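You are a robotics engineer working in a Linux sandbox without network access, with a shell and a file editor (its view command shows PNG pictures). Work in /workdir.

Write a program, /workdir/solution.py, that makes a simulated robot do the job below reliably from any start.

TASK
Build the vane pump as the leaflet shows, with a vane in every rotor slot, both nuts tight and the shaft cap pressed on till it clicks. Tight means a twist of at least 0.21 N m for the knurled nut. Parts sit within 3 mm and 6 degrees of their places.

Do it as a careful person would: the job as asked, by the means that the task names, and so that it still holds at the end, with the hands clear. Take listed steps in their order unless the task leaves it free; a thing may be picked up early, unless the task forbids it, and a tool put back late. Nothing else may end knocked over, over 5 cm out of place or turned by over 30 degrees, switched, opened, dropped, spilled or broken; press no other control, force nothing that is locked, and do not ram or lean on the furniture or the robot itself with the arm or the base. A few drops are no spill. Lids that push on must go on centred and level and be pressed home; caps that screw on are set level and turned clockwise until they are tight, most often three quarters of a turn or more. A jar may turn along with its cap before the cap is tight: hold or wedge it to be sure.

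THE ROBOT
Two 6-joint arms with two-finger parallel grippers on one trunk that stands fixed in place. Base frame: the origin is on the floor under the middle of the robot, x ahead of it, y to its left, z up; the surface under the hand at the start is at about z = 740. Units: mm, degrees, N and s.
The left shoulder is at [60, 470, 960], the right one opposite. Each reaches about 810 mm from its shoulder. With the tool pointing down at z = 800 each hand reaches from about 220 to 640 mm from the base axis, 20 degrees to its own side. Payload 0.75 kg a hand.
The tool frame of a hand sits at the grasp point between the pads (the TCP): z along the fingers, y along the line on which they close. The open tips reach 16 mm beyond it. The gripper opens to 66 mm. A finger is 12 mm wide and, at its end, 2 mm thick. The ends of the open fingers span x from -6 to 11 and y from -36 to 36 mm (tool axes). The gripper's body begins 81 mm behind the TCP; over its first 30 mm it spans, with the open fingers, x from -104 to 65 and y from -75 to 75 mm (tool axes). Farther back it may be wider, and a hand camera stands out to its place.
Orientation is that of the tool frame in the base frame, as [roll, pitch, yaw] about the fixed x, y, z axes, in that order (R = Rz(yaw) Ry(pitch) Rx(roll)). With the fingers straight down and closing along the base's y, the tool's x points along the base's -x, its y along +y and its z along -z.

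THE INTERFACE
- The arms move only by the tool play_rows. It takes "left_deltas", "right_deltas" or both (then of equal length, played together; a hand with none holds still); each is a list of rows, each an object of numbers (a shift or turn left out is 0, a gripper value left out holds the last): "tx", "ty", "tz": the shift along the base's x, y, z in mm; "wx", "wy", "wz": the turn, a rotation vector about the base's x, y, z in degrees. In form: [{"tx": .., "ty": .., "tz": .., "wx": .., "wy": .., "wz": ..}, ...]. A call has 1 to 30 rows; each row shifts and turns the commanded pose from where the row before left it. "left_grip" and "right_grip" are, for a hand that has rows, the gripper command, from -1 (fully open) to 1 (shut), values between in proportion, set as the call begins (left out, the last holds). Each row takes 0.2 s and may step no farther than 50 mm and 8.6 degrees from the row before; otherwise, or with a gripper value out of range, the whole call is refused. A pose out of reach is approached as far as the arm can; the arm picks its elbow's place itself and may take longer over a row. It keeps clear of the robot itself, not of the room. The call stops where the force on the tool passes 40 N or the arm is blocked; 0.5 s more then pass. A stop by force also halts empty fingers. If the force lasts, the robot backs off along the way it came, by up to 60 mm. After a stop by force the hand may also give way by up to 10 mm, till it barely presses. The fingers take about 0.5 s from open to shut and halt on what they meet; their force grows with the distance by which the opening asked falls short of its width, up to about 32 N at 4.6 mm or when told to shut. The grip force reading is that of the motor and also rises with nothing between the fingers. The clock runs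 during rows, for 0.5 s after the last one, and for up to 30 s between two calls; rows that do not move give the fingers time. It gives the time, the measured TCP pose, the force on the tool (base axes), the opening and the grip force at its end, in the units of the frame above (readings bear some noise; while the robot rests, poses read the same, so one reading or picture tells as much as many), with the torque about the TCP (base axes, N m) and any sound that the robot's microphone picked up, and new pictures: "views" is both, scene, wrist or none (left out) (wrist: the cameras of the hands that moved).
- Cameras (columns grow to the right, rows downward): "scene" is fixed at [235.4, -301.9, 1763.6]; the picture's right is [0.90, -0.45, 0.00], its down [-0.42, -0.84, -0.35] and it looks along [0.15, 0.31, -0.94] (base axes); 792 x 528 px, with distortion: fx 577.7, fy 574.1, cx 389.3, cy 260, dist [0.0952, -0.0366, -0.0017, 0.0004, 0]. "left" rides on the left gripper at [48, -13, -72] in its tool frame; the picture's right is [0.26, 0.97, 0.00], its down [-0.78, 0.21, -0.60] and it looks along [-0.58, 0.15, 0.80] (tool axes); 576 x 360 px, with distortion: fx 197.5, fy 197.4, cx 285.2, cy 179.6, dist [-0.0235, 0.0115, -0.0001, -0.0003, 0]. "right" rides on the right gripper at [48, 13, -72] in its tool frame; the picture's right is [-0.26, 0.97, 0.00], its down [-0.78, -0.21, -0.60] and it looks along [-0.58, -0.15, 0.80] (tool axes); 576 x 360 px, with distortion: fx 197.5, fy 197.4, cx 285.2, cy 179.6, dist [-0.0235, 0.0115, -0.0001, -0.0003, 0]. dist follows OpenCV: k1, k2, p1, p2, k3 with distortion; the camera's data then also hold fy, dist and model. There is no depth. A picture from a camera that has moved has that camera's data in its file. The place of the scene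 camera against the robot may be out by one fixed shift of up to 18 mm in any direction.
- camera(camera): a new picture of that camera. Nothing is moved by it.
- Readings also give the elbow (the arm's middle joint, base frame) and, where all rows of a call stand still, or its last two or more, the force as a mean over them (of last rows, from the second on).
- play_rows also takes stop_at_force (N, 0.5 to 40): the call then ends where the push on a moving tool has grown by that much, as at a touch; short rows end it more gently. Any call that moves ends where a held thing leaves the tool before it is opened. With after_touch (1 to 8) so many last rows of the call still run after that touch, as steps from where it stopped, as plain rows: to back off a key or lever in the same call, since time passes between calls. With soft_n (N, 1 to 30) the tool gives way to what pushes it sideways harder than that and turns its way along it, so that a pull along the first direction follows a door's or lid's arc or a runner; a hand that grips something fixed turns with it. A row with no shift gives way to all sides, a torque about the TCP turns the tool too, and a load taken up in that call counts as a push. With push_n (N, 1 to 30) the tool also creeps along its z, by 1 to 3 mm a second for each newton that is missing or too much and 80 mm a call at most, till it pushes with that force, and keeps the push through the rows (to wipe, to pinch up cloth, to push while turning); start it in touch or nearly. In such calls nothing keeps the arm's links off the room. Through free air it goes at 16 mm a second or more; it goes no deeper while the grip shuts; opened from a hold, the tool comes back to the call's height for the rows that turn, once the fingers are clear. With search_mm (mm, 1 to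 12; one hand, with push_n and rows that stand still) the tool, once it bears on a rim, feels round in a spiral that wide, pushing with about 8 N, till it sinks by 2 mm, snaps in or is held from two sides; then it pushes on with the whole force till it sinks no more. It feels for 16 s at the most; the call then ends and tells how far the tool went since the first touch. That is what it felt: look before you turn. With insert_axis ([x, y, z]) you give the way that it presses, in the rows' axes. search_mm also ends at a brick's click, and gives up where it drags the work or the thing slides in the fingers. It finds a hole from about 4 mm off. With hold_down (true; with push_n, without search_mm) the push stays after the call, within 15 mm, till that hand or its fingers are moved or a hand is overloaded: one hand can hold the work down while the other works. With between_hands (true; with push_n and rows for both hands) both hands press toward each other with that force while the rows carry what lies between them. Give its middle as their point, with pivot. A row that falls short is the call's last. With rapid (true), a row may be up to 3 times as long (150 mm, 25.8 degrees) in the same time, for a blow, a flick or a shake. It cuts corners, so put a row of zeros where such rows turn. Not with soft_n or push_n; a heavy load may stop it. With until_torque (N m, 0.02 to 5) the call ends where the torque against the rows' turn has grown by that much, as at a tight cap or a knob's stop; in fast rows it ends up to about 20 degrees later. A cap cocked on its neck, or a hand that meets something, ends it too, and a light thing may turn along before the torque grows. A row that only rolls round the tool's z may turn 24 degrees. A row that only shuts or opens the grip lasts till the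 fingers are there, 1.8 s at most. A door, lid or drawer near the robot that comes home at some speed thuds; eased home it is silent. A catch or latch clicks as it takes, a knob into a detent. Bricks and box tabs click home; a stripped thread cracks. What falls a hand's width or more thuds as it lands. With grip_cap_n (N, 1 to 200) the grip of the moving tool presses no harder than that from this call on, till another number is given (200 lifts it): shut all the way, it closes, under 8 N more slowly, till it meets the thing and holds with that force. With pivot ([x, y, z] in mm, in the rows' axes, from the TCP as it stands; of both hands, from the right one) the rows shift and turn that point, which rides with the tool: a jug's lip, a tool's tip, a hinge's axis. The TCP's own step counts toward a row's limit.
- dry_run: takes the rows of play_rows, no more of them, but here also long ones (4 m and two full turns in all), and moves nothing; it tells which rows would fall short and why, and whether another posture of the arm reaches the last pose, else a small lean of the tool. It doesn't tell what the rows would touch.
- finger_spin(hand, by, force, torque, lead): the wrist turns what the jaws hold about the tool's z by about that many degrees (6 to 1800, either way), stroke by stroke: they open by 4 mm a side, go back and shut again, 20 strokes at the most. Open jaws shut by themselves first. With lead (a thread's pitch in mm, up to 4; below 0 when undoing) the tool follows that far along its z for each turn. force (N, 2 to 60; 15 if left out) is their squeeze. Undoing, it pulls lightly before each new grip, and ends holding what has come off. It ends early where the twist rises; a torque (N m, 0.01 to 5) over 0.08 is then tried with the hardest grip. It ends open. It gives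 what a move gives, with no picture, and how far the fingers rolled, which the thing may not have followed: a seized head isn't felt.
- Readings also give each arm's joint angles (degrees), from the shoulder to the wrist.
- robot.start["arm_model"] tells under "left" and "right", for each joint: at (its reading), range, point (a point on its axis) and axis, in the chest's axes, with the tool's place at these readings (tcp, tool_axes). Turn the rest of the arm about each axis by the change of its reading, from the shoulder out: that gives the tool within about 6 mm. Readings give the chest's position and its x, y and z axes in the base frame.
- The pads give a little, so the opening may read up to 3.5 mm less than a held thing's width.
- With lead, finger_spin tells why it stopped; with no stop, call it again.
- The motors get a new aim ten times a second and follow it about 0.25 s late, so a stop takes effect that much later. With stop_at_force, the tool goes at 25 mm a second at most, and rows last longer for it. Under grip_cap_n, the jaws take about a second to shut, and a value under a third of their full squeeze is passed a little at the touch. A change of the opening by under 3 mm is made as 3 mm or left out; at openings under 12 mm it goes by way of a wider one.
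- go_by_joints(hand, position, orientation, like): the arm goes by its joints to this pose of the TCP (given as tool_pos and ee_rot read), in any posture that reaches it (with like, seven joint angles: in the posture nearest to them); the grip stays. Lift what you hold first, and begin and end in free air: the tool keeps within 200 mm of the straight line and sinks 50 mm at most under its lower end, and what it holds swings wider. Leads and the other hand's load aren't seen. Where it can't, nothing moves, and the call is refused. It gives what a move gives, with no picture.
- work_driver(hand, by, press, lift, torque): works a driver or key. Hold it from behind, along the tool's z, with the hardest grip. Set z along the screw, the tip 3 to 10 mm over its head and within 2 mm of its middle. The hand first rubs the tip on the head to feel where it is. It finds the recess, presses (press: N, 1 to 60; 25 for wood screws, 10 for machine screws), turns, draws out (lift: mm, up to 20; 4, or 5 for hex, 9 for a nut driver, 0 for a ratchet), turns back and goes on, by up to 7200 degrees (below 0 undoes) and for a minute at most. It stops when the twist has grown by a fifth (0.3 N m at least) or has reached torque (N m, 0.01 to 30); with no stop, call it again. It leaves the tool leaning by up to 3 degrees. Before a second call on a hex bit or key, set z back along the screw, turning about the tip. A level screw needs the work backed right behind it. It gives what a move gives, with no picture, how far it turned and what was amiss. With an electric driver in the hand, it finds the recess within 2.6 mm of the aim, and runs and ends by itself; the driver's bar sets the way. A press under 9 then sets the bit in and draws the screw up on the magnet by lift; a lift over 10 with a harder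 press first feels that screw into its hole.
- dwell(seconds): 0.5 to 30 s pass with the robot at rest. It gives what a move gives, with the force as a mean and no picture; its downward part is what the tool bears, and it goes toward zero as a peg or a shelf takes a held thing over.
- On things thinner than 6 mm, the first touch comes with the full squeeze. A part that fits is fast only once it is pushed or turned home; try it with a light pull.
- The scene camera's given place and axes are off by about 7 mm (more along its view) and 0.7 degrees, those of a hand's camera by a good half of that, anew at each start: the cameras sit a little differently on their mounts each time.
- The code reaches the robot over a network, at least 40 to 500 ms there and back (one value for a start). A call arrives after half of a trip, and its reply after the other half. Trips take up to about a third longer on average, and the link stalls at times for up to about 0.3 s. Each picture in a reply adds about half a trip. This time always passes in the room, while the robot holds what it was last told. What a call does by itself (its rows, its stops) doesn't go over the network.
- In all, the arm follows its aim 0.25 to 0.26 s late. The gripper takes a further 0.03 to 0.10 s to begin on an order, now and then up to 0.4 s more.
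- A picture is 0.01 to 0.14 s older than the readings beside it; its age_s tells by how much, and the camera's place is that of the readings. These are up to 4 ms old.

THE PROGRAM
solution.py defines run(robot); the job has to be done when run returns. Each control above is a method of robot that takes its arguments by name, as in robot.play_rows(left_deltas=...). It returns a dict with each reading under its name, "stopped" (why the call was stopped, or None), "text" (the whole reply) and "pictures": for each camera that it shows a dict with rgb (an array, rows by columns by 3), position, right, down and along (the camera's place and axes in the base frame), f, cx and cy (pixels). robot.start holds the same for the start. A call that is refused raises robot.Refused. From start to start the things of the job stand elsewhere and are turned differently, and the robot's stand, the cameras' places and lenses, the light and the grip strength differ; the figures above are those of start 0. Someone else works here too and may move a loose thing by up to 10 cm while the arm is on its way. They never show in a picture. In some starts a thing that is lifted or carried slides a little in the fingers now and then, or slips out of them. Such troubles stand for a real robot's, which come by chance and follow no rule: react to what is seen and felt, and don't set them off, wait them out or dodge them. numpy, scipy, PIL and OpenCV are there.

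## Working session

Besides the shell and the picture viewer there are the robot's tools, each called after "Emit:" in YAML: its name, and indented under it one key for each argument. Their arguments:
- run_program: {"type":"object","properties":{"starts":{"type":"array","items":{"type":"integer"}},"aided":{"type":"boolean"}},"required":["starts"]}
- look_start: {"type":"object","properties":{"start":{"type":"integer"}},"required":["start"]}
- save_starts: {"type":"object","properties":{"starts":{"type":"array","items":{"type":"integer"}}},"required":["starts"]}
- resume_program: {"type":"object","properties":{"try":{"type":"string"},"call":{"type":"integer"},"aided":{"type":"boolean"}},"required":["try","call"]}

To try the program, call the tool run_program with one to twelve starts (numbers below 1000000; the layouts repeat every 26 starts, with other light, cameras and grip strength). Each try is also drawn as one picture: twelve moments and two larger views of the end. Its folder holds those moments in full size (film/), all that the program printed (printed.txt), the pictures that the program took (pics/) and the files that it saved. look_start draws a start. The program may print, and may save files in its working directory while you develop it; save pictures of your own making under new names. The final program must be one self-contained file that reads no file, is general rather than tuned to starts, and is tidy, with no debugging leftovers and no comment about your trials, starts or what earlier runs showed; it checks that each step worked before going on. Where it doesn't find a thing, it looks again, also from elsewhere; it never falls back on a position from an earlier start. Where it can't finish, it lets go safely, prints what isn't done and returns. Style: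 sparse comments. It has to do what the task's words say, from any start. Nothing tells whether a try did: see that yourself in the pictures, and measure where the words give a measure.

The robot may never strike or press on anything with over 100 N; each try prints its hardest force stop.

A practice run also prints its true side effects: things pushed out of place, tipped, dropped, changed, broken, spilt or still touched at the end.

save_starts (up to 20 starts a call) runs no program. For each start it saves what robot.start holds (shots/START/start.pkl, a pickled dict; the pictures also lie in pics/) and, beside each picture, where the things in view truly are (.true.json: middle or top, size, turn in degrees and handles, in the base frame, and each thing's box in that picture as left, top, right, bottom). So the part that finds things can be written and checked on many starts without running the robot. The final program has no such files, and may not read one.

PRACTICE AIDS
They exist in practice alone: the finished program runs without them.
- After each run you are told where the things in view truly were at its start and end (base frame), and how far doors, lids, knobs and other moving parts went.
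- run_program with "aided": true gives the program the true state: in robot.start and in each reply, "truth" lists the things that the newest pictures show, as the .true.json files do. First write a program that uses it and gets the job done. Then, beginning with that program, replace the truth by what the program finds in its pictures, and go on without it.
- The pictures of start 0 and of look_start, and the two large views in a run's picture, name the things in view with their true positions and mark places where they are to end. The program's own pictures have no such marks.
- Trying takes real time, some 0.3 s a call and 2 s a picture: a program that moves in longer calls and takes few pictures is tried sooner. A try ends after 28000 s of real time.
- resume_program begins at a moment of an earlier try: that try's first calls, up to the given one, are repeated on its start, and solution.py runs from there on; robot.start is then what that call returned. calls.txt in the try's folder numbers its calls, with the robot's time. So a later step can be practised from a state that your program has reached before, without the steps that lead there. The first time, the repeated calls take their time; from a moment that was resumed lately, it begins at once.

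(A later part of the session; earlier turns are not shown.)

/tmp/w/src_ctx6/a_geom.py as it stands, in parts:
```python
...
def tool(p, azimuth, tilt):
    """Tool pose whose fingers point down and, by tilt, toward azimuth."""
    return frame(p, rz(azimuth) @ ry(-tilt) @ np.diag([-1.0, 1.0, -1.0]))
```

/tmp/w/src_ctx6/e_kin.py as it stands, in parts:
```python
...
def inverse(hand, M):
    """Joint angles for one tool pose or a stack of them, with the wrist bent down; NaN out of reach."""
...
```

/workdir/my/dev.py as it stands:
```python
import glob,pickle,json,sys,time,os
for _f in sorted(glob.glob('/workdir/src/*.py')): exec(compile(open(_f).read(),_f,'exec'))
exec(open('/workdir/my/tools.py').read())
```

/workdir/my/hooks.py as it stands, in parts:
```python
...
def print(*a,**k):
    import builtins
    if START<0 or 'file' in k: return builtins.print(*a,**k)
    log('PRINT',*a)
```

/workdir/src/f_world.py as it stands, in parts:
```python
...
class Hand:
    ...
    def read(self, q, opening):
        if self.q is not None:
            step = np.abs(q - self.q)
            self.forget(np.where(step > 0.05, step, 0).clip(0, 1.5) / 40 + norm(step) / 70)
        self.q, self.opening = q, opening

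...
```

```bash
cd /workdir; cat src/j_hands.py
```

```text
# ---------------------------------------------------------------- picking and fitting

Plan = collections.namedtuple('Plan', 'cost arm hold grip seat', defaults=(np.inf, None, None, None, None))
EASY = 1.3
HOVER = 28.0


@dataclasses.dataclass(eq=False)
class Seat:
    """Where a thing belongs, on a parent or on the table.

    entries are the heights above it at which the thing meets something; it is let go at the height end.
    It comes down from the side that drift points to. ways are its choices of price, lean and end."""
    parent: Thing
    M: np.ndarray
    entries: tuple = (0,)
    end: float = 0.0
    drift: tuple = (0, 0, 0)
    lean: tuple = (0, 0, 0)
    ways: tuple = ()

    def pose(self, height=0.0):
        shift = UP * height + np.multiply(self.drift, max(height - self.entries[0] - 4, 0))
        return (self.parent.pose() if self.parent else np.eye(4)) @ moved(self.M, np.r_[shift, self.lean])

    def turned(self, M):
        return dataclasses.replace(self, M=self.M @ M)

    def choices(self):
        return [(price, dataclasses.replace(self, lean=lean, end=end)) for price, lean, end in self.ways] or [(0, self)]

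    def offset(self, thing):
        M = inv(self.parent.pose()) @ thing.pose() if self.parent else thing.pose()
        return local_delta(self.M, moved(M, -np.r_[0, 0, 0, self.lean]))


def approach_way(pose):
    """The direction nearest to straight up that keeps a thing midway between the fingers."""
    way = UP - pose[:3, 1] * pose[2, 1]
    return way / norm(way)


def pairing(pick, place, hold):
    """Cost of each grip at the pick, with the best like side for it at the place."""
    barred = np.where((TILTS < hold.tilts[0]) | (TILTS > hold.tilts[1]), np.inf, 0)
    return pick + place.min(-3, keepdims=True) + np.maximum(10 - TILTS, 0) / 60 + barred + hold.price


class Fitter(Cell):
    def pick_costs(self, arm, thing, pose, hold, more=Body()):
        """Costs by skew, like side, azimuth and tilt; more is something else that is in the way."""
        grips, room = grip_poses(thing.kind, hold), self.room(thing) + more
        return np.array([price + pose_costs(arm.name, pose @ skew @ grips, 45 * UP, thing.kind.weight, room,
                                            hold.wide, hold.width)
                         for price, skew in skews(thing.kind, hold)])

    def place_costs(self, arm, kind, seat, hold, room):
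        """Costs by the seat's choice, like side, azimuth and tilt."""
        return np.array([price + pose_costs(arm.name, way.pose(way.end) @ grip_poses(kind, hold),
                                            (way.pose(way.entries[0] + HOVER) - way.pose(way.end))[:3, 3], kind.weight,
                                            room, hold.width - 1, hold.loose) for price, way in seat.choices()])

    def places(self, thing, seat):
        """The costs of putting a thing on a seat, by arm and hold."""
        room = self.room(thing)
        return {(arm, hold): self.place_costs(arm, thing.kind, seat, hold, room) + self.shunned[thing, arm, hold]
                for arm in self.arms.values() for hold in thing.kind.holds if not (hold.spare and seat.parent)}

    def plan(self, thing, seat, places=None, pose=None, former=Plan()):
        """How a thing is best taken from pose to its seat, which is turned to suit the grip."""
        kind, best = thing.kind, Plan()
        for (arm, hold), place in (places or self.places(thing, seat)).items():
            if place.min() + hold.price >= best.cost + 0.3:
                continue
            cost = pairing(self.pick_costs(arm, thing, thing.pose() if pose is None else pose, hold), place.min(0), hold)
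            grips = grip_poses(kind, hold)
            askew = np.array([skew @ grips for _, skew in skews(kind, hold)])
            if former.arm is arm:
                cost -= 0.3 * (np.abs(askew - former.grip).max((-2, -1)) < 1e-6)
            i = np.unravel_index(cost.argmin(), cost.shape)
            if cost[i] < best.cost:
                way, side = np.unravel_index(place[..., i[2], i[3]].argmin(), place.shape[:2])
                turned = seat.choices()[way][1].turned(grips[side, i[2], i[3]] @ inv(grips[i[1:]]))
                best = Plan(cost[i], arm, hold, askew[i], turned)
        return best

    def free_spots(self, thing, period):
        """Poses for a thing on free parts of the table, and how cramped each is."""
        points = np.array(grid(range(280, 601, 40), range(-400, 401, 40), [TABLE]), float)
        gaps = np.min([s.distance(points + UP * 8) for s in self.room(thing).solids], 0) - thing.kind.high[0]
        yaws = range(0, period or 1, 20)
        return (np.array([flat(*p, yaw) for p in points[gaps > 22] for yaw in yaws]),
                np.repeat(crowding(gaps[gaps > 22], 22, 110), len(yaws)))

    def layover(self, thing, seat, places):
        """The cost of changing the grip at a free spot of the table, and that spot."""
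        kind = thing.kind
        spots, cramped = self.free_spots(thing, kind.period)
        legs = np.full((2, len(spots)), np.inf)
        for arm, hold in itertools.product(self.arms.values(), kind.holds):
            there = pose_costs(arm.name, spots[:, None, None, None] @ grip_poses(kind, hold), 45 * UP, kind.weight)
            pick = self.pick_costs(arm, thing, thing.pose(), hold).min(0)
            legs[0] = np.minimum(legs[0], pairing(pick, there, hold).min((1, 2, 3)))
            if (arm, hold) in places:
                legs[1] = np.minimum(legs[1], pairing(there, places[arm, hold].min(0), hold).min((1, 2, 3)))
        hoped, best = legs.sum(0), (np.inf, None)
        for i in np.argsort(hoped + 0.7 * cramped + norm(spots[:, :3, 3] - thing.middle(), axis=1) / 2000)[:90:3]:
            if hoped[i] < best[0] - 0.25:
                spot = Seat(None, spots[i])
                cost = self.plan(thing, spot).cost + self.plan(thing, seat, places, spots[i]).cost
                best = min(best, (cost, spot), key=lambda b: b[0])
        return best

    def over(self, thing, grip, height):
        pose = thing.pose() @ grip
        return shifted(pose, approach_way(pose) * height)

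    def confirm(self, arm, thing):
        self.look([arm], thing)
        if thing.score < 0.38:
            thing.doubt(lying_doubt(thing.pose(), 1.5, 0, 0, 2 * bool(thing.kind.period)))
            arm.hand.loosen()
            thing.size = 0.0
            if not self.world.observe(self.views[arm], arm.hand.camera, [thing], 0.48):
                raise Trouble(f'the {thing.kind.name} is not where it was')

    def reach_round(self, arm, thing, grip, clear):
        """Lowers the open fingers round a thing, starting over whenever one of them lands on it."""
        for _ in range(3):
            self.confirm(arm, thing)
            arm.line(self.over(thing, grip, clear - 3), 3)
            arm.trim(self.over(thing, grip, clear - 3), across=1.2, height=3)
            arm.line(self.over(thing, grip, 1.5), 5, free=False)
            self.look([arm], thing)
            arm.trim(self.over(thing, grip, 0.5), across=1.3, tries=2, free=False)
            if (arm.pose() - self.over(thing, grip, 0))[2, 3] < 3.5:
                return True
            arm.line(self.over(thing, grip, clear + 3), 4, free=False)
            thing.doubt(lying_doubt(thing.pose(), 1.5, 0, 0, 1.5 * bool(thing.kind.period)))
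        return False

    def pick(self, thing, seat, places=None):
        """Picks a thing up for its seat: the arm, and the seat turned to suit the grip."""
        kind, plan, root, places = thing.kind, Plan(), thing.root(), places or self.places(thing, seat)
        for _ in range(4):
            former, plan = plan, self.plan(thing, seat, places, former=plan)
            _, arm, hold, grip, turned = plan
            if not arm:
                raise Trouble(f'no hand can take the {kind.name} to its place')
            clear = kind.height - hold.height + 6
            back = self.over(thing, grip, clear + 10) @ flat(8, 0, -35)
            if former.arm is arm and norm(delta(arm.pose(), back)) < 25:
                break
            self.travel(arm, back)
            if root is not self.base:
                root.doubt(lying_doubt(root.pose(), 3, *LEANS.get(root.kind, (0, 0)), 1.5 * bool(root.kind.period)) / 2)
            self.confirm(arm, thing)
        self.make_room(arm, [self.over(thing, grip, h) for h in (0, 40)])
        arm.line(self.over(thing, grip, clear), 10, wait=1, **arm.fingers(hold.wide))
        arrived = self.reach_round(arm, thing, grip, clear)
        if arrived:
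            arm.grip(0, 4)
        if not arrived or not arm.spans(hold.width):
            arm.grip(hold.wide)
            self.shunned[thing, arm, hold] += 0.4
            raise Trouble(f'the fingers missed the {kind.name}')
        arm.take_up(thing, hold)
        self.look([arm])
        arm.line(raised(arm.pose(), 40), 8)
        self.see_load([arm])
        return arm, turned

    def see_load(self, eyes, *focus, jolt=1.0):
        """Looks, and checks that the first of the hands still has its load."""
        arm = eyes[0]
        if not arm.spans(arm.hold.width):
            raise Trouble(f'the {arm.load.kind.name} has slipped from the fingers')
        self.look(eyes, *focus, jolt=jolt)

    def lay_handy(self, thing, seat, places, anyway=False):
        """Moves a thing to a free spot of the table if one grip will not take it to its seat."""
        if not thing.known or (self.plan(thing, seat, places).cost > EASY and thing.root() is thing
                               and not self.borne_out(thing)):
            self.locate(thing)
        cost = np.inf if anyway else self.plan(thing, seat, places).cost
        if cost > EASY and thing.kind not in (PIN, SHAFT):
            detour, spot = self.layover(thing, seat, places)
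            log('direct %.1f detour %.1f' % (cost, detour))
            if detour + (1.0 if thing.kind is VANE else 0.6) < cost:
                self.set_down(*self.pick(thing, spot))

    def fetch(self, thing, seat):
        places = self.places(thing, seat)
        self.lay_handy(thing, seat, places)
        return self.pick(thing, seat, places)

    def watch(self, worker, target, poses):
        """Brings the other hand's camera to where it sees target from another side than the worker's does."""
        arm = self.other(worker)
        views = np.r_[arm.pose()[None], viewpoints(arm.name, target, (135, 175, 230), (12, 25, 40, 55))]
        eyes = views[:, :3, 3] + views[:, :3, :3] @ CAMERA[arm.name][:3, 3]
        rays = (eyes - target) / norm(eyes - target, axis=1)[:, None]
        own = xf(poses[0], CAMERA[worker.name][:3, 3]) - target
        q = inverse(arm.name, views)
        cost = (strain(q) + 1.5 * (rays[:, :2] @ own[:2] / norm(own[:2])) ** 2 + norm(eyes - target, axis=1) / 150
                + 0.8 * (rays[:, 2] - 0.45) ** 2 + np.nan_to_num(np.abs(q - arm.hand.joints())).max(1) / 500)
        C = xf(inv(arm.hand.camera.pose()), target)
        cost[0] += -0.25 if abs(C[0]) < 0.7 * C[2] and -0.6 * C[2] < C[1] < 0.15 * C[2] else np.inf
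        busy = sum((arm_body(worker, pose) for pose in poses), self.room())
        screens = hand_body(worker.hand.opening, None, poses[0]).solids + self.room().solids
        r = min(worker.load.kind.high[0], 20) if worker.load else 10
        marks = target + np.array(grid((-r, r), (-r, r), (3, 15)))
        order = np.argsort(cost)[:min((cost < np.inf).sum(), 150)]
        if len(order):
            cost[order] += 2 * crowding(hand_body(arm.hand.opening).clearance(views[order], busy), 8, 25)
            cost[order] += [2 * hidden(screens, eyes[i], marks).mean() for i in order]
        for i in sorted(order, key=lambda i: cost[i])[:4]:
            if cost[i] < np.inf and (i == 0 or self.go(arm, views[i])):
                return [worker, arm]
        self.make_room(worker, poses)
        return [worker]

    def above(self, arm, seat, height):
        """Tool pose that has the load at a height above its seat."""
        return seat.pose(height) @ inv(arm.load.M)

    def aim_at(self, seat, height, eyes):
        arm = eyes[0]
        for _ in range(3):
            off = seat.offset(arm.load)
            if norm(off[:2]) < 0.7 and norm(off[3:]) < 0.43 * arm.load.kind.slant and abs(off[2] - height) < 2:
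                break
            arm.trim(self.above(arm, seat, height), arm.load.M[:3, 3], 0.7, 2, 2)
            self.see_load(eyes, self.base)

    def line_up(self, arm, seat, later=()):
        """Brings the load to above where it enters, and returns its hand and the one that watches."""
        entry = seat.entries[0]
        self.travel(arm, self.above(arm, seat, entry + HOVER))
        self.see_load([arm], self.base)
        poses = [self.above(arm, seat, h) for h in (entry + 3, seat.end, entry + 40)]
        eyes = self.watch(arm, seat.pose(entry)[:3, 3], poses + list(later))
        self.see_load(eyes, self.base)
        for height, step in ((11, 8), (4, 3)):
            arm.line(self.above(arm, seat, entry + height), step)
            self.see_load(eyes, self.base)
        self.aim_at(seat, entry + 3, eyes)
        return eyes

    def lower(self, seat, eyes):
        """Works the load down to where it is let go, backing off wherever it catches."""
        arm, stalls, tries, slack = eyes[0], 0, 0, 0.0
        thing = arm.load
        off = seat.offset(thing)
        while off[2] > seat.end + 1:
            height = off[2]
            ahead = max([e for e in seat.entries if e < height + 4], default=-np.inf)
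            step = 4.5 if height < ahead + 4 else min(max(height - ahead - 2, 4.5), 14)
            arm.sway(*(self.above(arm, seat, h - slack) for h in (height, max(height - step, seat.end - 2))), thing.M[:3, 3],
                     0.8 + 0.5 * stalls, 0.6 * stalls * bool(thing.kind.period), step / 6.5)
            if seat.parent is self.rotor:
                self.rotor.doubt((0.05, 0.05, 0, 0, 0, 1))
            self.see_load(eyes, self.base, jolt=3)
            off = seat.offset(thing)
            log('   off', S(off))
            stalls, slack = (stalls + 1, min(slack + 2.5, 7.5)) if height - off[2] < 1.2 else (0, slack / 2)
            perched = norm(off[:2]) > 1.2 and any(abs(off[2] - e) < 2 for e in seat.entries)
            if stalls and off[2] < seat.end + 2.8 and not perched and norm(off[3:5]) < thing.kind.slant:
                break
            if stalls > (0 if perched else 2) or norm(off[3:5]) > thing.kind.slant:
                stalls, tries, slack = 0, tries + 1, slack / 3
                if tries > 8:
                    raise Trouble(f'the {thing.kind.name} does not go in')
                arm.line(self.above(arm, seat, off[2] + 5), 3, free=False)
                self.see_load(eyes, self.base, jolt=3)
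                self.aim_at(seat, off[2] + 4, eyes)
                off = seat.offset(thing)

    def release(self, arm, opening):
        arm.drop()
        arm.relax()
        arm.grip(opening)

    def flush(self, vane, eyes):
        """Whether a steep view has a vane's colour in its slot and none round about; None without such a view."""
        points = xf(vane.pose(), grid((-3, 0, 3), [0], [22.4]) + grid((-3, 1, 5), (-5.5, 5.5), [22.4]) + grid((-9, 11.5), [0], [22.4]))
        for arm in eyes:
            view, camera = self.views[arm], arm.hand.camera
            C, ray = xf(inv(camera.pose()), points), camera.pose()[:3, 3] - points[1]
            screens = [s for owner, solids in self.world.screens(camera).items() if owner is not vane for s in solids]
            shown = view.shows(C) & ~hidden(screens, np.zeros(3), C)
            if ray[2] > 0.5 * norm(ray) and norm(ray) < 200 and shown[:3].sum() > 1 and shown[3:].sum() > 4:
                brown = view.sample(view.likeness('brown'), C) > 0.8
                log('   flush', arm.name, shown * 1, brown * 1)
                return brown[:3][shown[:3]].mean() > 0.6 and (brown & shown)[3:].sum() < 2
        return None

    def on_seat(self, thing, seat, eyes):
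        if thing.kind is not VANE:
            off = seat.offset(thing)
            return thing.score > 0.35 and abs(off[2]) < 2.8 and norm(off[3:5]) < 2.5
        thing.M = seat.M
        for arm in [None] + eyes[::-1]:
            if arm and self.inspect(arm, thing.middle() + 11 * UP, 125):
                self.look([arm], self.base)
            if self.flush(thing, [arm] if arm else eyes):
                return True
        return False

    def let_go(self, seat, eyes):
        """Leaves the load on its seat, and checks that it is there."""
        arm = eyes[0]
        thing, hold, seat = arm.load, arm.hold, dataclasses.replace(seat, lean=(0, 0, 0))
        self.release(arm, hold.loose)
        thing.put(seat.parent, seat.M, (0.3, 0.3, 1.5, 0.7, 0.7, 1.5 * bool(thing.kind.period)))
        arm.line(raised(arm.pose(), thing.kind.height - hold.height + 25), 8)
        self.look(eyes, self.base, thing)
        log('   seated', S(seat.offset(thing)), '%.2f' % thing.score, true_of(thing.kind.name, thing.middle()))
        if not self.on_seat(thing, seat, eyes):
            raise Trouble(f'the {thing.kind.name} is not on its seat')
        thing.put(seat.parent, seat.M @ flat(yaw=seat.offset(thing)[5]), (0.2, 0.2, 0.2, 0.2, 0.2, 0.7 * bool(thing.kind.period)))

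    def set_down(self, arm, spot):
        thing, hold = arm.load, arm.hold
        self.make_room(arm, [self.above(arm, spot, 0)])
        self.travel(arm, self.above(arm, spot, 35))
        self.see_load([arm])
        for height in (8, 3, -2, -4):
            arm.line(self.above(arm, spot, height), 4, free=height > 5)
            if height < 0 and spot.offset(thing)[2] > height + 3:
                break
        pose = thing.pose()
        self.release(arm, hold.wide)
        thing.put(None, flat(*pose[:2, 3], TABLE, yaw_of(pose)), (3, 3, *FIRM, FIRM[1], 3 * bool(thing.kind.period)))
        arm.line(raised(arm.pose(), thing.kind.height + 25), 8)
        self.confirm(arm, thing)

    def fit(self, thing, seat):
        arm, seat = self.fetch(thing, seat)
        eyes = self.line_up(arm, seat)
        self.lower(seat, eyes)
        self.let_go(seat, eyes)

    def free_hand(self, arm):
        """Takes a hand out of the work and sets down what it still holds."""
        thing = arm.load
        if thing and not arm.spans(arm.hold.width):
            thing.put(None, thing.pose(), np.zeros(6))
            thing.known = False
            arm.drop()
        if not arm.load and arm.asked < arm.hand.opening:
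            self.release(arm, arm.hand.opening + 8)
        foot = min(thing.pose()[2, 3], arm.pose()[2, 3] - 20) if arm.load else arm.pose()[2, 3] - 16
        rise = min(BODY_TOP + 85 - foot, 85)
        if rise > 0 and norm((arm.pose() - self.base.pose())[:2, 3]) < 70 and arm.straight(raised(arm.pose(), rise)) is not None:
            arm.line(raised(arm.pose(), rise), 5, free=False)
        if arm.load:
            self.shunned[thing, arm, arm.hold] += 0.7
            spots, cramped = self.free_spots(thing, 360)
            cost = cramped + pose_costs(arm.name, spots @ inv(thing.M), 45 * UP, arm.weight, self.room(),
                                        arm.hold.width, arm.hold.wide)
            self.set_down(arm, Seat(None, spots[cost.argmin()]))

    def recover(self, thing):
        """Frees the hands after trouble with a thing, and finds out where it is."""
        for arm in self.arms.values():
            self.free_hand(arm)
        if not thing.known or thing.root() is not self.base or not self.borne_out(thing):
            self.locate(thing)
```

```bash
cd /workdir; cat src/k_build.py; cat my/x4.py my/build.sh my/hooks.py
```

```text
# ---------------------------------------------------------------- the pump, step by step

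SWEEP = np.arange(0, 360, 10)
STROKES = range(-150, -20, 20)
NUT_SEAT, CAP_SEAT, PITCH = 51.0, 62.0, 1.25


class Builder(Fitter):
    def __init__(self, robot):
        super().__init__(robot)
        self.slots = None
        self.seats = {thing: Seat(self.base, flat(*at), entries, end) for thing, at, entries, end in (
            (self.pins[0], (*DOWELS[0], -12), (12,), 6),
            (self.pins[1], (*DOWELS[1], -12), (12,), 6),
            (self.bronze, (0, 0, 0), (61, 44), 0),
            (self.shaft, (0, 0, -22), (30, 17, 13), 4),
            (self.rotor, (0, 0, 8), (64, 22), 0),
            (self.ring, (0, 0, 8), (53, 36, 22), 0),
            (self.steel, (0, 0, 30), (42, 31, 14), 0),
            (self.cover, (0, 0, 38), (34, 23, 6), 0),
            (self.nuts[0], (*STUDS[0], STUD_TOP - 2), (2,), -1),
            (self.nuts[1], (*STUDS[1], STUD_TOP - 2), (2,), -1),
            (self.cap, (0, 0, CAP_SEAT), (10,), 4))}

    def clear_away(self, thing):
        """Moves a loose part that would be out of reach behind the built-up pump."""
        stack = Body([(Shape().block(48, 29, 15, 0, 70), self.base.pose())])
        if thing.known and min(self.pick_costs(arm, thing, thing.pose(), hold, stack).min() + hold.price
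                               for arm in self.arms.values() for hold in thing.kind.holds) > 3:
            self.lay_handy(thing, self.seats[thing], self.places(thing, self.seats[thing]), True)

    def fit_part(self, thing):
        self.fit(thing, self.seats[thing])

    def fit_pin(self, pin):
        """A pin that no hand can take to the far hole changes hands in the near one."""
        if pin is self.pins[0] and pin.parent is not self.base and self.plan(pin, self.seats[pin]).cost > EASY:
            self.fit(pin, self.seats[self.pins[1]])
        self.fit_part(pin)

    def stroke(self, thing, axis, grips, angles, arms=None):
        """The easiest turn of a thing by the first of angles that suits: cost, arm, first grip, angle.

        grips are tool poses on the axis, by azimuth and tilt."""
        width, best = thing.kind.holds[0].width, (np.inf, None, None, 0)
        for arm in arms or self.arms.values():
            cost = pose_costs(arm.name, axis @ grips, 35 * UP, 0, self.room(thing), width + 14, width) + grips[..., 2, 0].clip(0)
            roll = inverse(arm.name, axis @ grips)[..., [3, 5]]
            for k, angle in enumerate(angles):
                steps = [int(np.sign(angle)) * n for n in range(int(abs(angle) / 10 + 0.9) + 1)]
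                total = np.max([np.roll(cost, -n, 0) for n in steps], 0) + 0.15 * k
                jumps = np.nan_to_num(np.abs(np.diff([np.roll(roll, -n, 0) for n in steps], axis=0))).max((0, -1), initial=0)
                total += np.where(jumps < 45, (jumps / 45) ** 2, np.inf)
                i = np.unravel_index(total.argmin(), total.shape)
                best = min(best, (total[i], arm, grips[i], angle), key=lambda b: b[0])
        return best

    def wind(self, arm, axis, start, angle, free=False, step=8.0, **options):
        """Takes the tool from the pose start round a vertical axis."""
        n = int(abs(angle) / step) + 1
        path = inverse(arm.name, np.array([axis @ flat(yaw=angle * k / n) @ inv(axis) @ start for k in range(1, n + 1)]))
        if np.isnan(path).any():
            raise Trouble(f'the {arm.name} hand cannot make the turn')
        return arm.follow(path, free, **options)

    def take_hold(self, thing, axis, grip, angle, arm, width):
        """Brings the open fingers round a thing that is to be turned, and returns the hands that watch."""
        self.travel(arm, raised(axis.pose() @ grip, 26))
        eyes = self.watch(arm, xf(axis.pose() @ grip, PINCH), [axis.pose() @ flat(yaw=angle * k) @ grip for k in (0.5, 0, 1)])
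        self.look([arm], self.base)
        arm.line(axis.pose() @ grip, 7, wait=2, **arm.fingers(width + 14))
        self.look([arm], self.base)
        arm.trim(axis.pose() @ grip, across=1.3, height=2)
        return eyes

    def rotor_yaw(self):
        return wrap(yaw_of(self.rotor.M), 60)

    def turn_rotor(self, yaw):
        """Turns the rotor, by the top of its shaft, to a yaw within the play that both have."""
        axis, width, way = Seat(self.base, flat()), SHAFT.holds[0].width, np.sign(yaw - self.rotor_yaw())
        _, arm, grip, angle = self.stroke(self.shaft, axis.pose(), pinches(SWEEP, 60), [20 * way])
        if not arm:
            raise Trouble('no hand can turn the shaft')
        eyes = self.take_hold(self.shaft, axis, grip, angle, arm, width)
        arm.grip(0, 4)
        for _ in range(5 * arm.spans(width)):
            self.wind(arm, axis.pose(), arm.pose(), np.clip(yaw - self.rotor_yaw() + 2 * way, -7, 7))
            self.rotor.doubt((0.1, 0.1, 0, 0, 0, 4))
            self.look(eyes, self.base)
            log('   rotor %.1f' % self.rotor_yaw(), '%.2f' % self.rotor.score, true_of('slotted rotor', self.rotor.middle()))
            if (yaw - self.rotor_yaw()) * way < 1.5:
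                self.wind(arm, axis.pose(), arm.pose(), -2.5 * way)
                break
        self.release(arm, width + 12)
        arm.line(raised(arm.pose(), 30), 8)

    def slot(self, k, yaw=0.0):
        """The seat of a vane, which may enter leaning so that the fingers miss the shaft and the studs."""
        R = rz(60 * k + yaw)
        roomy = abs(wrap(yaw_of(self.rotor.M) + 60 * k, 180)) < 30
        ways = [(abs(side) / 15 + out / 35 + abs(spin) / 15 + 0.3 * (end > 13), R @ (side, out, spin), end)
                for side, out, spin in grid((0, 6, -6), (0, 7, 14, 21)[:3 + roomy], (0, 4, -4))
                for end in (13, 17.5) if end > 13 or not side and out < 8 * roomy + 1]
        return Seat(self.rotor, frame(R @ (16.6 if roomy else 16.1, 0, 0), R), (22,), 13, R @ (0.25, 0, 0), ways=ways)

    def share_slots(self):
        """Gives each vane the slot that it is most easily taken to."""
        costs = np.zeros((6, 6))
        for k in range(6):
            places = self.places(self.vanes[0], self.slot(k))
            costs[:, k] = [min(self.plan(vane, self.slot(k), places).cost, 4) for vane in self.vanes]
        log(costs.round(1))
        self.slots = dict(zip(self.vanes, linear_sum_assignment(costs)[1]))

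    def handiest_yaw(self, vane):
        """The rotor's yaw at which the vane's slot is easiest to get at; None if the present one will do."""
        @functools.cache
        def cost(yaw):
            seat = self.slot(self.slots[vane], 0 if yaw is None else yaw - self.rotor_yaw())
            return min(c.min() + hold.price for (_, hold), c in self.places(vane, seat).items()) + 0.6 * (yaw is not None)

        return min((None, 0, 7, -7), key=cost) if cost(None) > 2 else None

    def fit_vane(self, vane):
        if not self.slots:
            self.share_slots()
        yaw = self.handiest_yaw(vane)
        if yaw is not None:
            self.turn_rotor(yaw)
        self.fit(vane, self.slot(self.slots[vane]))

    def square_rotor(self, rotor):
        for _ in range(2):
            rotor.doubt((0.1, 0.1, 0, 0, 0, 2))
            self.look_at(rotor.middle(), 120, self.base)
            log('   rotor %.1f' % self.rotor_yaw(), true_of('slotted rotor', self.rotor.middle()))
            if abs(self.rotor_yaw()) < 3.5:
                return
            self.turn_rotor(0)

    def start_nut(self, nut):
        """Sets a nut on the tip of its stud and gives it the first turn."""
        arm, seat = self.fetch(nut, self.seats[nut])
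        _, _, grip, angle = self.stroke(nut, seat.pose(), np.array([[flat(yaw=a) @ inv(nut.M)] for a in SWEEP]), STROKES, [arm])
        if angle:
            seat = seat.turned(grip @ nut.M)
        eyes = self.line_up(arm, seat, [seat.pose() @ flat(yaw=angle * k) @ inv(nut.M) for k in (0.5, 1)])
        self.lower(seat, eyes)
        self.wind(arm, seat.pose(), self.above(arm, seat, 0), angle, push=2)
        self.let_go(seat, eyes)

    def tighten(self, nut):
        """Runs a nut down its stud, stroke by stroke, until it is tight."""
        axis, hold = Seat(self.base, flat(*nut.M[:2, 3])), NUT.holds[0]
        grips = pinches(SWEEP, hold.height + 0.5)
        _, arm, grip, angle = self.stroke(nut, axis.pose(NUT_SEAT), grips, STROKES)
        if not arm:
            raise Trouble('no hand can turn the nut')
        log('stroke', arm.name, angle)
        eyes = self.take_hold(nut, axis, raised(grip, nut.M[2, 3]), angle, arm, hold.width)
        efforts, slipped = [0.5] * 3, 0
        for k in range(int(5000 / -angle)):
            start = axis.pose(nut.M[2, 3]) @ grip
            reply = self.wind(arm, axis.pose(), start, angle, push=2.0 * (k * -angle < 300), wait=3, **arm.fingers(0))
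            if not arm.spans(hold.width):
                raise Trouble('the fingers have lost the nut')
            # A tight nut lets the fingers slip: the wrist then bears more twist and trails its aim.
            short = delta(axis.pose() @ flat(yaw=angle) @ grip, arm.pose())[5]
            efforts.append(short / 1.6 + reply[arm.name + '_moment'][2] / 0.2)
            nut.M[2, 3] = max(nut.M[2, 3] + PITCH * angle / 360, NUT_SEAT)
            if efforts[-1] > np.percentile(efforts, 35) + 0.8 and nut.M[2, 3] < NUT_SEAT + 2:
                slipped -= angle
            log('   NUT', k, 'z %.1f' % nut.M[2, 3], 'o %.1f' % arm.hand.opening, 'short %.1f' % short, 'effort %.1f' % efforts[-1], slipped, S(reply[arm.name + '_moment'], 2), S(reply[arm.name + '_force'], 0), true_of('knurled nut', nut.middle()))
            if slipped > 700:
                break
            self.wind(arm, axis.pose(), axis.pose(nut.M[2, 3]) @ flat(yaw=angle) @ grip, -angle, True, wait=3,
                      **arm.fingers(hold.width + 14))
            if k % 4 == 1:
                nut.doubt((0.1, 0.1, 0.9, 0.2, 0.2, 0))
                self.look(eyes, self.base)
                log('      seen %.1f' % nut.M[2, 3], '%.2f' % nut.score, true_of('knurled nut', nut.middle()))
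        self.release(arm, hold.width + 14)
        arm.line(raised(arm.pose(), 40), 8)
        nut.doubt((0.1, 0.1, 0.9, 0.2, 0.2, 0))
        self.look(eyes, self.base)
        if slipped <= 700 or nut.score < 0.35 or nut.M[2, 3] > NUT_SEAT + 2:
            raise Trouble('the nut is not tight')

    def fit_nut(self, nut):
        if nut.parent is not self.base:
            self.start_nut(nut)
        self.tighten(nut)

    def fit_cap(self, cap):
        """Sets the cap on the shaft and presses it down till it clicks."""
        arm, seat = self.fetch(cap, self.seats[cap])
        eyes = self.line_up(arm, seat)
        self.clicked = False
        self.lower(seat, eyes)
        for push in (5, 9, 13, 17, 22, 27):
            if self.clicked:
                break
            arm.line(self.above(arm, seat, 0), 2, free=False, push=push)
            self.see_load(eyes, self.base, jolt=3)
            log('   CAP', push, S(seat.offset(cap)))
        self.let_go(seat, eyes)
        if not self.clicked:
            raise Trouble('the cap has not clicked')

    def steps(self):
        """The leaflet's steps: what each is called, what does it, and its part."""
        return ([(f'fitting dowel pin {k + 1}', self.fit_pin, pin) for k, pin in enumerate(self.pins)]
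                + [(f'fitting the {t.kind.name}', self.fit_part, t) for t in (self.bronze, self.shaft, self.rotor, self.ring)]
                + [(f'fitting vane {k + 1}', self.fit_vane, vane) for k, vane in enumerate(self.vanes)]
                + [('squaring the rotor', self.square_rotor, self.rotor)]
                + [(f'fitting the {t.kind.name}', self.fit_part, t) for t in (self.steel, self.cover)]
                + [(f'tightening nut {k + 1}', self.fit_nut, nut) for k, nut in enumerate(self.nuts)]
                + [('pressing the cap on', self.fit_cap, self.cap)])

    def do(self, name, step, thing):
        for attempt in range(6):
            try:
                if attempt:
                    self.recover(thing)
                return step(thing)
            except Lost:
                raise
            except (Trouble, self.robot.Refused) as trouble:
                print(f'{name}: {trouble}')
        raise Trouble(f'{name}: given up')

    def prepare(self):
        self.survey()
        for thing in (*self.nuts, self.cap, self.cover):
            self.do(f'moving the {thing.kind.name}', self.clear_away, thing)

    def withdraw(self):
        for arm in self.arms.values():
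            try:
                self.free_hand(arm)
                self.go_home(arm)
            except (Trouble, self.robot.Refused) as trouble:
                print(trouble)


def run(robot):
    builder = Builder(robot)
    steps = builder.steps()
    try:
        builder.prepare()
        while steps:
            builder.do(*steps[0])
            steps.pop(0)
    except (Trouble, robot.Refused) as trouble:
        print(trouble)
    builder.withdraw()
    print('Not done: ' + ', '.join(name for name, _, _ in steps) if steps else 'The pump is built.')
def todo(c,names=None,first=0):
    for i,(name,step,thing) in enumerate(c.steps()):
        if i>=first and (names is None or i in names):
            try: c.do(name,step,thing)
            except Exception:
                log('FAILED',name,traceback.format_exc())
                try: c.withdraw()
                except Exception: log(traceback.format_exc())
            mark(c,'s%02d'%i)
PLAN={}
def run(robot):
    c=Builder(Spy(robot))
    try:
        c.prepare();mark(c,'survey');todo(c,PLAN.get(START));c.withdraw()
    except Exception: log(traceback.format_exc())
    mark(c,'end')
#!/bin/bash
# build.sh [experiment file]: dev build with hooks; no argument: the clean program
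cd /workdir
if [ -z "$1" ]; then cat src/*.py > solution.py; else cat src/*.py my/hooks.py "$1" > solution.py; fi
python -c "import ast;ast.parse(open('/workdir/solution.py').read())"
# dev instrumentation, appended after the sources
exec(open('/workdir/my/tools.py').read())
import traceback,copy
LOG=open('log.txt','w',buffering=1)
def S(v,n=1): return '['+' '.join(('%.*f'%(n,x)).replace('-0.0','0').replace('.0','') if n==1 else '%.*f'%(n,x) for x in v)+']'
def log(*a): print('%6.1f'%NOW[0],*a,file=LOG)
NOW=[0.];CALLS=[0];LOOKS=[0];TRUTH=[None];MOVES=[];T0=time.process_time()
class Spy:
    def __init__(s,robot): s._r=robot;s.start=robot.start;s.Refused=robot.Refused
    def __getattr__(s,name):
        f=getattr(s._r,name)
        def call(**k):
            r=f(**k);CALLS[0]+=1;NOW[0]=r.get('time',NOW[0])
            if r.get('truth'): TRUTH[0]=r['truth']
            if r.get('stopped'): log('STOPPED',name,r['stopped'])
            for l in r.get('text','').split('\n'):
                if l.strip() and not l.startswith(('time:','left_','right_','chest ','truth','picture')) and 'allow a turn' not in l: log('TEXT',l[:260])
            return r
        return call
_follow=Arm.follow
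def follow(s,path,free=True,push=0.0,**o):
    o['push']=push
    q0=s.hand.q.copy();a0=s.aim.copy();err=s.hand.error().copy();lag=s.lag.copy();r=_follow(s,path,free,**o)
    goal=forward(s.name,np.array(path[-1]));d=delta(goal,forward(s.name,s.hand.q+err))
    MOVES.append((s.name,free,s.weight,q0,a0,np.array(path)-err,s.aim.copy(),s.hand.q.copy(),lag,r['stopped']))
    log(' mv',s.name[0],len(path),('' if free else 'c')+(' p%g'%o['push'] if o.get('push') else ''),S(goal[:3,3],0),'miss',S(d[:3]),'%.1f'%norm(d[3:]),'Fz %.0f'%r[s.name+'_force'][2])
    return r
Arm.follow=follow
_grip=Arm.grip
def grip(s,w,*a,**k):
    p=s.pose();r=_grip(s,w,*a,**k);log(' grip',s.name[0],w,'->',r,S(delta(p,s.pose())[:3]));return r
Arm.grip=grip
_snap=Cell.snap
def snap(c,*arms):
    r=_snap(c,*arms);c._pics=r;return r
Cell.snap=snap
def nm(t): return t.kind.name.split()[-1 if t.kind in (PIN,BASE,RING) else 0][:6]
def draw(c,arm,name,text=''):
    v=c.views[arm];w=c.world;cam=arm.hand.camera
    S=w.sights(v,cam,[t for t in w.known() if t is not c.leaflet])
    im=overlay(v,[si.project(w.relative(cam,t)[0])[0] for t,si in S.items()],size=1152,centre=v.size/2,half=288,dot=3,gamma=.75)[216:936]
    cv2.putText(im,name+' '+text,(4,20),0,.7,(0,0,0),4);cv2.putText(im,name+' '+text,(4,20),0,.7,(255,255,255),1)
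    os.makedirs('ov',exist_ok=True);cv2.imwrite(f'ov/{name}.jpg',im[:,:,::-1],[1,88])
def state(c):
    r,v,p=c.robot,c.views,getattr(c,'_pics',None);c.robot,c.views,c._pics=None,{},None
    try: return dumps(c)
    finally: c.robot,c.views,c._pics=r,v,p
import io
class _P(pickle.Pickler):
    def persistent_id(s,o):
        if isinstance(o,Kind): return 'K'+o.name
        if isinstance(o,Hold): return [('H',k.name,k.holds.index(o)) for k in globals().values() if isinstance(k,Kind) and o in k.holds][0]
        if isinstance(o,type) and o.__name__ in globals() and globals()[o.__name__] is o and o.__name__ not in ('Rotation',): return 'C'+o.__name__
    def reducer_override(s,o):
        if type(o).__name__ in globals() and globals()[type(o).__name__] is type(o) and not isinstance(o,(type,Kind)) and hasattr(o,'__dict__'): return (object.__new__,(type(o),),o.__dict__)
        return NotImplemented
class _U(pickle.Unpickler):
    def persistent_load(s,i):
        if i[0]=='H': return s.persistent_load('K'+i[1]).holds[i[2]]
        return globals()[i[1:]] if i[0]=='C' else [k for k in globals().values() if isinstance(k,Kind) and k.name==i[1:]][0]
def dumps(o):
    f=io.BytesIO();_P(f).dump(o);return f.getvalue()
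def loads(b): return _U(io.BytesIO(b)).load()
_fit=Cell.fit_view
def fit_view(c,arm,*a,**k):
    if not getattr(c,'_fresh',0): return _fit(c,arm,*a,**k)
    p=arm.pose();r=_fit(c,arm,*a,**k)
    c._note.append(f'{arm.name[0]}{S(delta(p,arm.pose())[:3])}');return r
Cell.fit_view=fit_view
_look=Cell.look
def look(c,arms,*focus,**k):
    LOOKS[0]+=1;n=LOOKS[0];c._note=[];c._fresh=0;st=state(c);c._fresh=1;t0=time.process_time()
    seen=_look(c,arms,*focus,**k);c._fresh=0
    os.makedirs('st',exist_ok=True)
    pickle.dump((st,{a.name:({**p,'rgb':cv2.imencode('.png',p['rgb'])[1]},a.hand.q,a.hand.opening) for a,p in c._pics.items()},TRUTH[0],[c.world.things.index(t) for t in focus]),open(f'st/{n:03d}.pkl','wb'))
    show=list(dict.fromkeys([t.root() for t in focus]+list(focus)+[a.load for a in c.arms.values() if a.load]))
    log('look',n,' '.join(c._note),' '.join('%s:%.2f/%d'%(nm(t),t.score,t.size) for t in show),*['held %s t%.1f inB %s'%(S(a.load.M[:3,3]),tilt_of(a.load.pose()),S(local_delta(c.base.pose(),a.load.pose())[[0,1,2,5]])) for a in c.arms.values() if a.load])
    for a in arms: draw(c,a,f'{n:03d}{a.name[0]}')
    return seen
Cell.look=look
def mark(c,name):
    os.makedirs('ck',exist_ok=True);pickle.dump((state(c),CALLS[0],LOOKS[0]),open(f'ck/{name}.pkl','wb'));log('=== checkpoint',name,'call',CALLS[0],'cpu %.0f'%(time.process_time()-T0))
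    pickle.dump(MOVES,open('moves.pkl','wb'))
def restore(path,robot):
    st,CALLS[0],LOOKS[0]=pickle.load(open(path,'rb'));c=loads(st);c.robot=robot;return c
def true_of(name,near):
    name={'vane':'pump vane','rotor':'slotted rotor','shaft':'pump shaft','nut':'knurled nut','cap':'shaft cap','cover':'pump cover','bronze plate':'bronze wear plate','steel plate':'steel port plate'}.get(name,name)
    T=[t for t in TRUTH[0] or [] if t['name']==name]
    if not T: return '-'
    t=min(T,key=lambda t:norm(np.array(t['centre'])-near));return 'TRUE %s yaw %d tilt %d'%(S(t['centre'],0),t['yaw'],t['tilt'])
START=int(os.getcwd().split('start')[-1]) if 'start' in os.getcwd() else -1

def print(*a,**k):
    import builtins
    if START<0 or 'file' in k: return builtins.print(*a,**k)
    log('PRINT',*a)
```

```bash
cd /workdir; cat my/x8.py; ls runs | tail -5; grep -n "TEXT" runs/032*/log.txt | head -20; python - <<'E'
import pickle
s=pickle.load(open('shots/0/start.pkl','rb'))
for j in s['arm_model']['right']['joints'] if 'joints' in s['arm_model']['right'] else [s['arm_model']['right']]: print(j)
E
```

```text
def run(robot):
    c=Builder(Spy(robot))
    try:
        c.survey()
        for name,x,y,az,tilt in (('right',400,-420,0,5),('left',260,60,-70,14),('right',330,-400,30,45)):
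            arm=c.arms[name];top=tool((x,y,850),az,tilt);c.travel(arm,top);arm.jump(top);q=lambda p:inverse(name,p)
            def back():
                arm.play([q(raised(top,30)),q(raised(top,15)),q(top),q(top)]);return S(delta(top,arm.reading))
            log(name,'ref',back(),back())
            for z in (785,778,772,766,760,754):
                arm.play([q(raised(top,(z-850)*k/6)) for k in (1,2,3,4,5,6,6)]);r=arm.reading[2,3];t=arm.pose()[2,3]
                arm.play([q(raised(top,-30))]);log(z,'read %.1f true %.1f'%(r,t),back())
            c.go_home(arm)
    except Exception: log(traceback.format_exc())
    mark(c,'end')
030_start121
030_start28
030_start39
031_start117
032_start117
1:   3.0 TEXT left joints allow a turn about the tool's z of: [170.0, -170.0]
3:   3.9 TEXT left joints allow a turn about the tool's z of: [170.0, -170.0]
4:   5.7 TEXT left joints allow a turn about the tool's z of: [170.0, -170.0]
6:   6.5 TEXT left joints allow a turn about the tool's z of: [170.0, -170.0]
7:   8.6 TEXT left joints allow a turn about the tool's z of: [170.0, -170.0]
9:  12.2 TEXT right joints allow a turn about the tool's z of: [170.0, -170.0]
11:  13.1 TEXT right joints allow a turn about the tool's z of: [170.0, -170.0]
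12:  14.9 TEXT right joints allow a turn about the tool's z of: [170.0, -170.0]
14:  15.8 TEXT right joints allow a turn about the tool's z of: [170.0, -170.0]
15:  17.5 TEXT right joints allow a turn about the tool's z of: [170.0, -170.0]
17:  21.9 TEXT left joints allow a turn about the tool's z of: [170.0, -170.0]
19:  26.2 TEXT right joints allow a turn about the tool's z of: [170.0, -170.0]
21:  26.2 TEXT taken
22:  31.9 TEXT left joints allow a turn about the tool's z of: [130.0, -210.0]
24:  32.8 TEXT left joints allow a turn about the tool's z of: [130.0, -210.0]
26:  35.6 TEXT left joints allow a turn about the tool's z of: [120.0, -220.0]
28:  36.5 TEXT left joints allow a turn about the tool's z of: [120.0, -220.0]
30:  41.2 TEXT right joints allow a turn about the tool's z of: [220.0, -130.0]
32:  42.1 TEXT right joints allow a turn about the tool's z of: [220.0, -130.0]
34:  46.3 TEXT right joints allow a turn about the tool's z of: [160.0, -180.0]
{'at': [49.9, 4.42, 0.0, 77.48, -0.06, 98.93, 49.66], 'range': [[-175.0, 175.0], [-104.0, 70.0], [0.0, 0.0], [2.0, 178.0], [-175.0, 175.0], [-105.0, 126.0], [-175.0, 175.0]], 'point': [[60.0, -470.0, -48.1], [60.0, -470.0, 0.0], [60.0, -470.0, 0.0], [113.1, -406.9, 294.5], [240.7, -255.4, 322.7], [304.4, -179.7, 336.8], [303.5, -180.9, 232.0]], 'axis': [[0.0, 0.0, 1.0], [-0.7649, 0.6441, 0.0], [0.0, 0.0, 0.0], [-0.7649, 0.6441, 0.0], [0.6377, 0.7573, 0.1408], [-0.7648, 0.6442, -0.0011], [-0.0086, -0.0119, -0.9999]], 'slides': [False, False, False, False, False, False, False], 'tcp': [302.8, -182.1, 137.0], 'tool_axes': [[-1.0, -0.0033, 0.0079], [-0.0034, 0.9999, -0.0119], [-0.0078, -0.0119, -0.9999]]}
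```

```bash
cd /workdir; cat my/sum.sh my/lg.sh /tmp/w/ed.py /tmp/w/z.py; cat /tmp/w/mv2.py; cat my/ideal.py
```

```text
#!/bin/bash
# sum.sh run [start]: the events of a dev run
for d in /workdir/runs/$1_start${2:-*}; do echo "## ${d##*/}"; grep -h "PRINT\|FAILED\|STOPPED\|heard\|checkpoint\|Error" $d/log.txt | sed 's/=== checkpoint //; s/ call [0-9]* cpu [0-9]*//; s/ \+/ /g; s/Traceback.*//; s/PRINT [^:]*: the/!/; s/STOPPED play_rows stopped in row [0-9]* /STOP/; s/; the commanded.*//; s/(the re.*//;s/TEXT //' | cut -c1-${W:-90} | head -${N:-45} | tr '\n' ';' | sed 's/\.[0-9] / /g; s/; /;/g'; echo; done
#!/bin/bash
# lg.sh rundir t0 t1 [grep -v pattern]
awk -v a=$2 -v b=$3 '$1+0>=a && $1+0<=b' /workdir/runs/$1/log.txt | grep -v "${4:-^$}" | cut -c1-${W:-150} | sed 's/  */ /g'
import os;os.chdir('/workdir')
def sub(p,a,b,n=1):
    p='src/'+[f for f in os.listdir('src') if f.startswith(p+'_')][0] if len(p)==1 else p
    s=open(p).read();assert s.count(a)>=1,(p,a);open(p,'w').write(s.replace(a,b,n))
def between(p,a,b,new):
    p='src/'+[f for f in os.listdir('src') if f.startswith(p+'_')][0] if len(p)==1 else p
    s=open(p).read();i=s.index(a);j=s.index(b,i) if b else len(s);open(p,'w').write(s[:i]+new+s[j:])
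exec(open('/workdir/my/dev.py').read())
exec(open('/workdir/my/hooks.py').read())
def reload(run,n):
    st,pics,T,focus=pickle.load(open(f'/workdir/runs/{run}/st/{n:03d}.pkl','rb'));c=loads(st);P={}
    for h,(p,q,o) in pics.items():
        P[c.arms[h]]={**p,'rgb':cv2.imdecode(p['rgb'],1)};c.arms[h].hand.read(q,o)
    c.snap=lambda *a:P
    return c,list(P),[c.world.things[i] for i in focus],T
def redo(run,n):
    c,arms,focus,T=reload(run,n);_look(c,arms,*focus);return c,arms
def zoom(c,a,things,size=640,**k):
    v=c.views[a];S_=c.world.sights(v,a.hand.camera,things)
    return overlay(v,[si.project(c.world.relative(a.hand.camera,t)[0])[0] for t,si in S_.items()],size=size,dot=4,gamma=.65,**k)
exec(open('/workdir/my/dev.py').read())
run=sys.argv[1];M=pickle.load(open(f'/workdir/runs/{run}/moves.pkl','rb'))
L=[l for l in open(f'/workdir/runs/{run}/log.txt') if l[6:].lstrip().startswith('mv ')]
t0,t1,h,ev=float(sys.argv[2]),float(sys.argv[3]),sys.argv[4],float(sys.argv[5])
f=lambda v,n=1:' '.join('%5.*f'%(n,x) for x in v);last=-99
for m,l in zip(M,L):
    t=float(l.split()[0]);name,free,w,q0,a0,path,aim,q,lag,st=m
    if t0<=t<=t1 and name[0]==h and (t>last+ev or abs(q-q0).max()>25):
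        last=t;print('%6.1f %s q %s | aim-q %s | cart %s'%(t,' ' if free else 'c',f(q,0),f(aim-q),f(delta(forward(name,q),forward(name,aim))[:3],0)))
# a Cell with things at their true places (exec after dev.py and hooks.py)
def ideal(s,cls=None):
    st=pickle.load(open(f'/workdir/shots/{s}/start.pkl','rb'))
    class R: start=st
    c=(cls or Fitter)(R);T=truth(s)
    def of(n): return [t for t in T if t['name']==n]
    def put(t,d):
        t.put(None,flat(*d['centre'][:2],d['centre'][2]-t.kind.middle[2],d['yaw']),IN_PLACE)
    B=pickle.load(open('/workdir/my/bases.pkl','rb'))[s]
    c.base.put(None,flat(B[0],B[1],BODY_TOP,B[2]),IN_PLACE)
    sh=of('pump shaft')[0];M=flat(*sh['centre'][:2],TABLE,sh['yaw'])@flat(0,-39);c.tray.put(None,M,IN_PLACE)
    for t,(_,m) in zip(c.pins+[c.shaft,c.rotor]+c.vanes,TRAY_PLACES): t.put(c.tray,m,IN_PLACE)
    b=of('bronze wear plate')[0];M=flat(*b['centre'][:2],TABLE,b['yaw'])@flat(-65,52);c.board.put(None,M,IN_PLACE)
    for t,(_,m) in zip((c.bronze,c.steel),BOARD_PLACES): t.put(c.board,m,IN_PLACE)
    for t,n,k in ((c.ring,'cam ring',0),(c.cover,'pump cover',0),(c.cap,'shaft cap',0),(c.nuts[0],'knurled nut',0),(c.nuts[1],'knurled nut',1)):
        if len(of(n))>k: put(t,of(n)[k])
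    for t in (c.ring,c.cover):
        lean(t,[o for o in (c.base,c.board,c.tray,c.bronze,c.steel)])
    st=pickle.load(open('/workdir/my/leaf.pkl','rb')).get(s) if os.path.exists('/workdir/my/leaf.pkl') else None
    if st is not None: c.leaflet.put(None,st,IN_PLACE)
    return c
def lean(t,others):
    P=np.array([p for p in grid(np.linspace(-48,48,49),np.linspace(-29,29,30),[0]) if t.kind.shape.solids[0].distance(np.array([p[0],p[1],5.]))<.1])
    W=xf(t.M,P);h=np.full(len(P),TABLE)
    for s_ in [s_ for o in others for s_ in o.solids()]:
        for z in np.arange(741,768.,1):
            h=np.where(s_.distance(np.c_[W[:,:2],0*h+z])<=.01,np.maximum(h,z),h)
    a,b=np.meshgrid(np.arange(-25,25.1,.5),np.arange(-25,25.1,.5));a,b=a.ravel(),b.ravel()
    z=(h[None]-np.sin(a*DEG)[:,None]*P[:,1]+np.sin(b*DEG)[:,None]*P[:,0]).max(1)+.002*(abs(a)+abs(b));i=z.argmin()
    t.M=flat(*t.M[:2,3],z[i],yaw_of(t.M))@frame(R=rx(a[i])@ry(b[i]))
```

```bash
cd /workdir; grep -v "allow a turn" runs/032*/log.txt | tail -34 | cut -c1-330; python - <<'E'
exec(open('/workdir/my/dev.py').read())
for z in (850,785,778,772,766,760,754): print(z,inverse('right',tool((330,-400,z),30,45)).round(1))
E
```

```text
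  83.6  mv l 9  [260 60 850] miss [-0.3 0.2 -0.6] 0.3 Fz 4
  87.5 left ref [0.5 2.3 -1.2 0.7 0.2 0.2] [0.6 1.8 -1.2 0.7 0.2 0.2]
  92.1 785 read 783.5 true 780.9 [0.3 1.3 -2 0.5 0.3 0.1]
  96.7 778 read 775.5 true 773.1 [0 2.1 -1.3 0.5 0.3 0.3]
 101.3 772 read 769.8 true 767.6 [-0.1 1.8 -1.9 0.5 0.3 0.2]
 106.1 766 read 763.6 true 761.4 [-0.4 1.3 -2.6 0.6 0.3 0.3]
 110.9 760 read 758.2 true 756.1 [-0.2 0.8 -1.5 0.5 0.3 0.3]
 116.0 754 read 757.9 true 755.8 [-0.5 1.3 -0.9 0.6 0.3 0.2]
 119.8  mv l 14  [300 400 1000] miss [0.4 0.6 1.3] 0.2 Fz 0
 124.9  mv r 21  [330 -400 850] miss [-1.2 1 -2.9] 0.8 Fz 2
 128.7 right ref [0.7 -0.8 -0.2 -0.2 0 0.3] [1.2 -0.7 0.4 -0.2 0 0.3]
 130.6 TEXT right hand out of reach, approached as far as the arm can: row 5 (row 5: joint 6 at its end (1 is at the shoulder); short by 5.0 mm and 0.0 degrees)
 133.2 785 read 800.1 true 799.9 [0.6 -0.6 16.7 -0.2 0.5 0]
 135.0 TEXT right hand out of reach, approached as far as the arm can: row 6 (row 6: joint 6 at its end (1 is at the shoulder); short by 6.0 mm and 0.0 degrees)
 137.5 778 read 798.3 true 798.1 [1 -0.6 21 0.2 0.6 0.2]
 142.2 772 read 793.1 true 792.9 [1.7 -0.5 21.2 0 0.6 0.4]
 144.0 TEXT right hand out of reach, approached as far as the arm can: row 6 (row 6: joint 6 at its end (1 is at the shoulder); short by 9.0 mm and 0.0 degrees)
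 146.7 766 read 794.3 true 794.1 [1.7 -0.6 29.3 0 0.7 0.3]
 151.5 760 read 790.0 true 789.9 [2.1 -0.7 30.8 0.3 1 0.4]
 153.4 TEXT right hand out of reach, approached as far as the arm can: row 6 (row 6: joint 6 at its end (1 is at the shoulder); short by 9.0 mm and 0.0 degrees)
 156.1 754 read 792.5 true 792.3 [2.7 -1.9 38.1 0.4 1.2 0.1]
 160.3  mv r 16  [300 -400 1000] miss [3 -0.8 38.8] 1.6 Fz -3
 160.3 Traceback (most recent call last):
  File "solution.py", line 2373, in run
    c.go_home(arm)
    ~~~~~~~~~^^^^^
  File "solution.py", line 1485, in go_home
    return self.go(arm, home_pose(arm.name))
           ~~~~~~~^^^^^^^^^^^^^^^^^^^^^^^^^^
  File "solution.py", line 1481, in go
    raise Trouble(f'the {arm.name} hand was held up on its way')
<run_path>.Trouble: the right hand was held up on its way

 160.3 === checkpoint end call 90 cpu 4
850 [  -0.2   -6.6  162.4  126.8   26.4 -152.3]
785 [ -0.2  18.2 162.3 150.   45.5 179.6]
778 [ -0.2  20.9 162.  151.1  47.5 178. ]
772 [ -0.2  23.2 161.6 151.9  49.2 176.8]
766 [ -0.2  25.5 161.3 152.7  50.9 175.6]
760 [ -0.2  27.7 160.8 153.3  52.5 174.6]
754 [ -0.2  29.9 160.4 153.9  54.  173.6]
```

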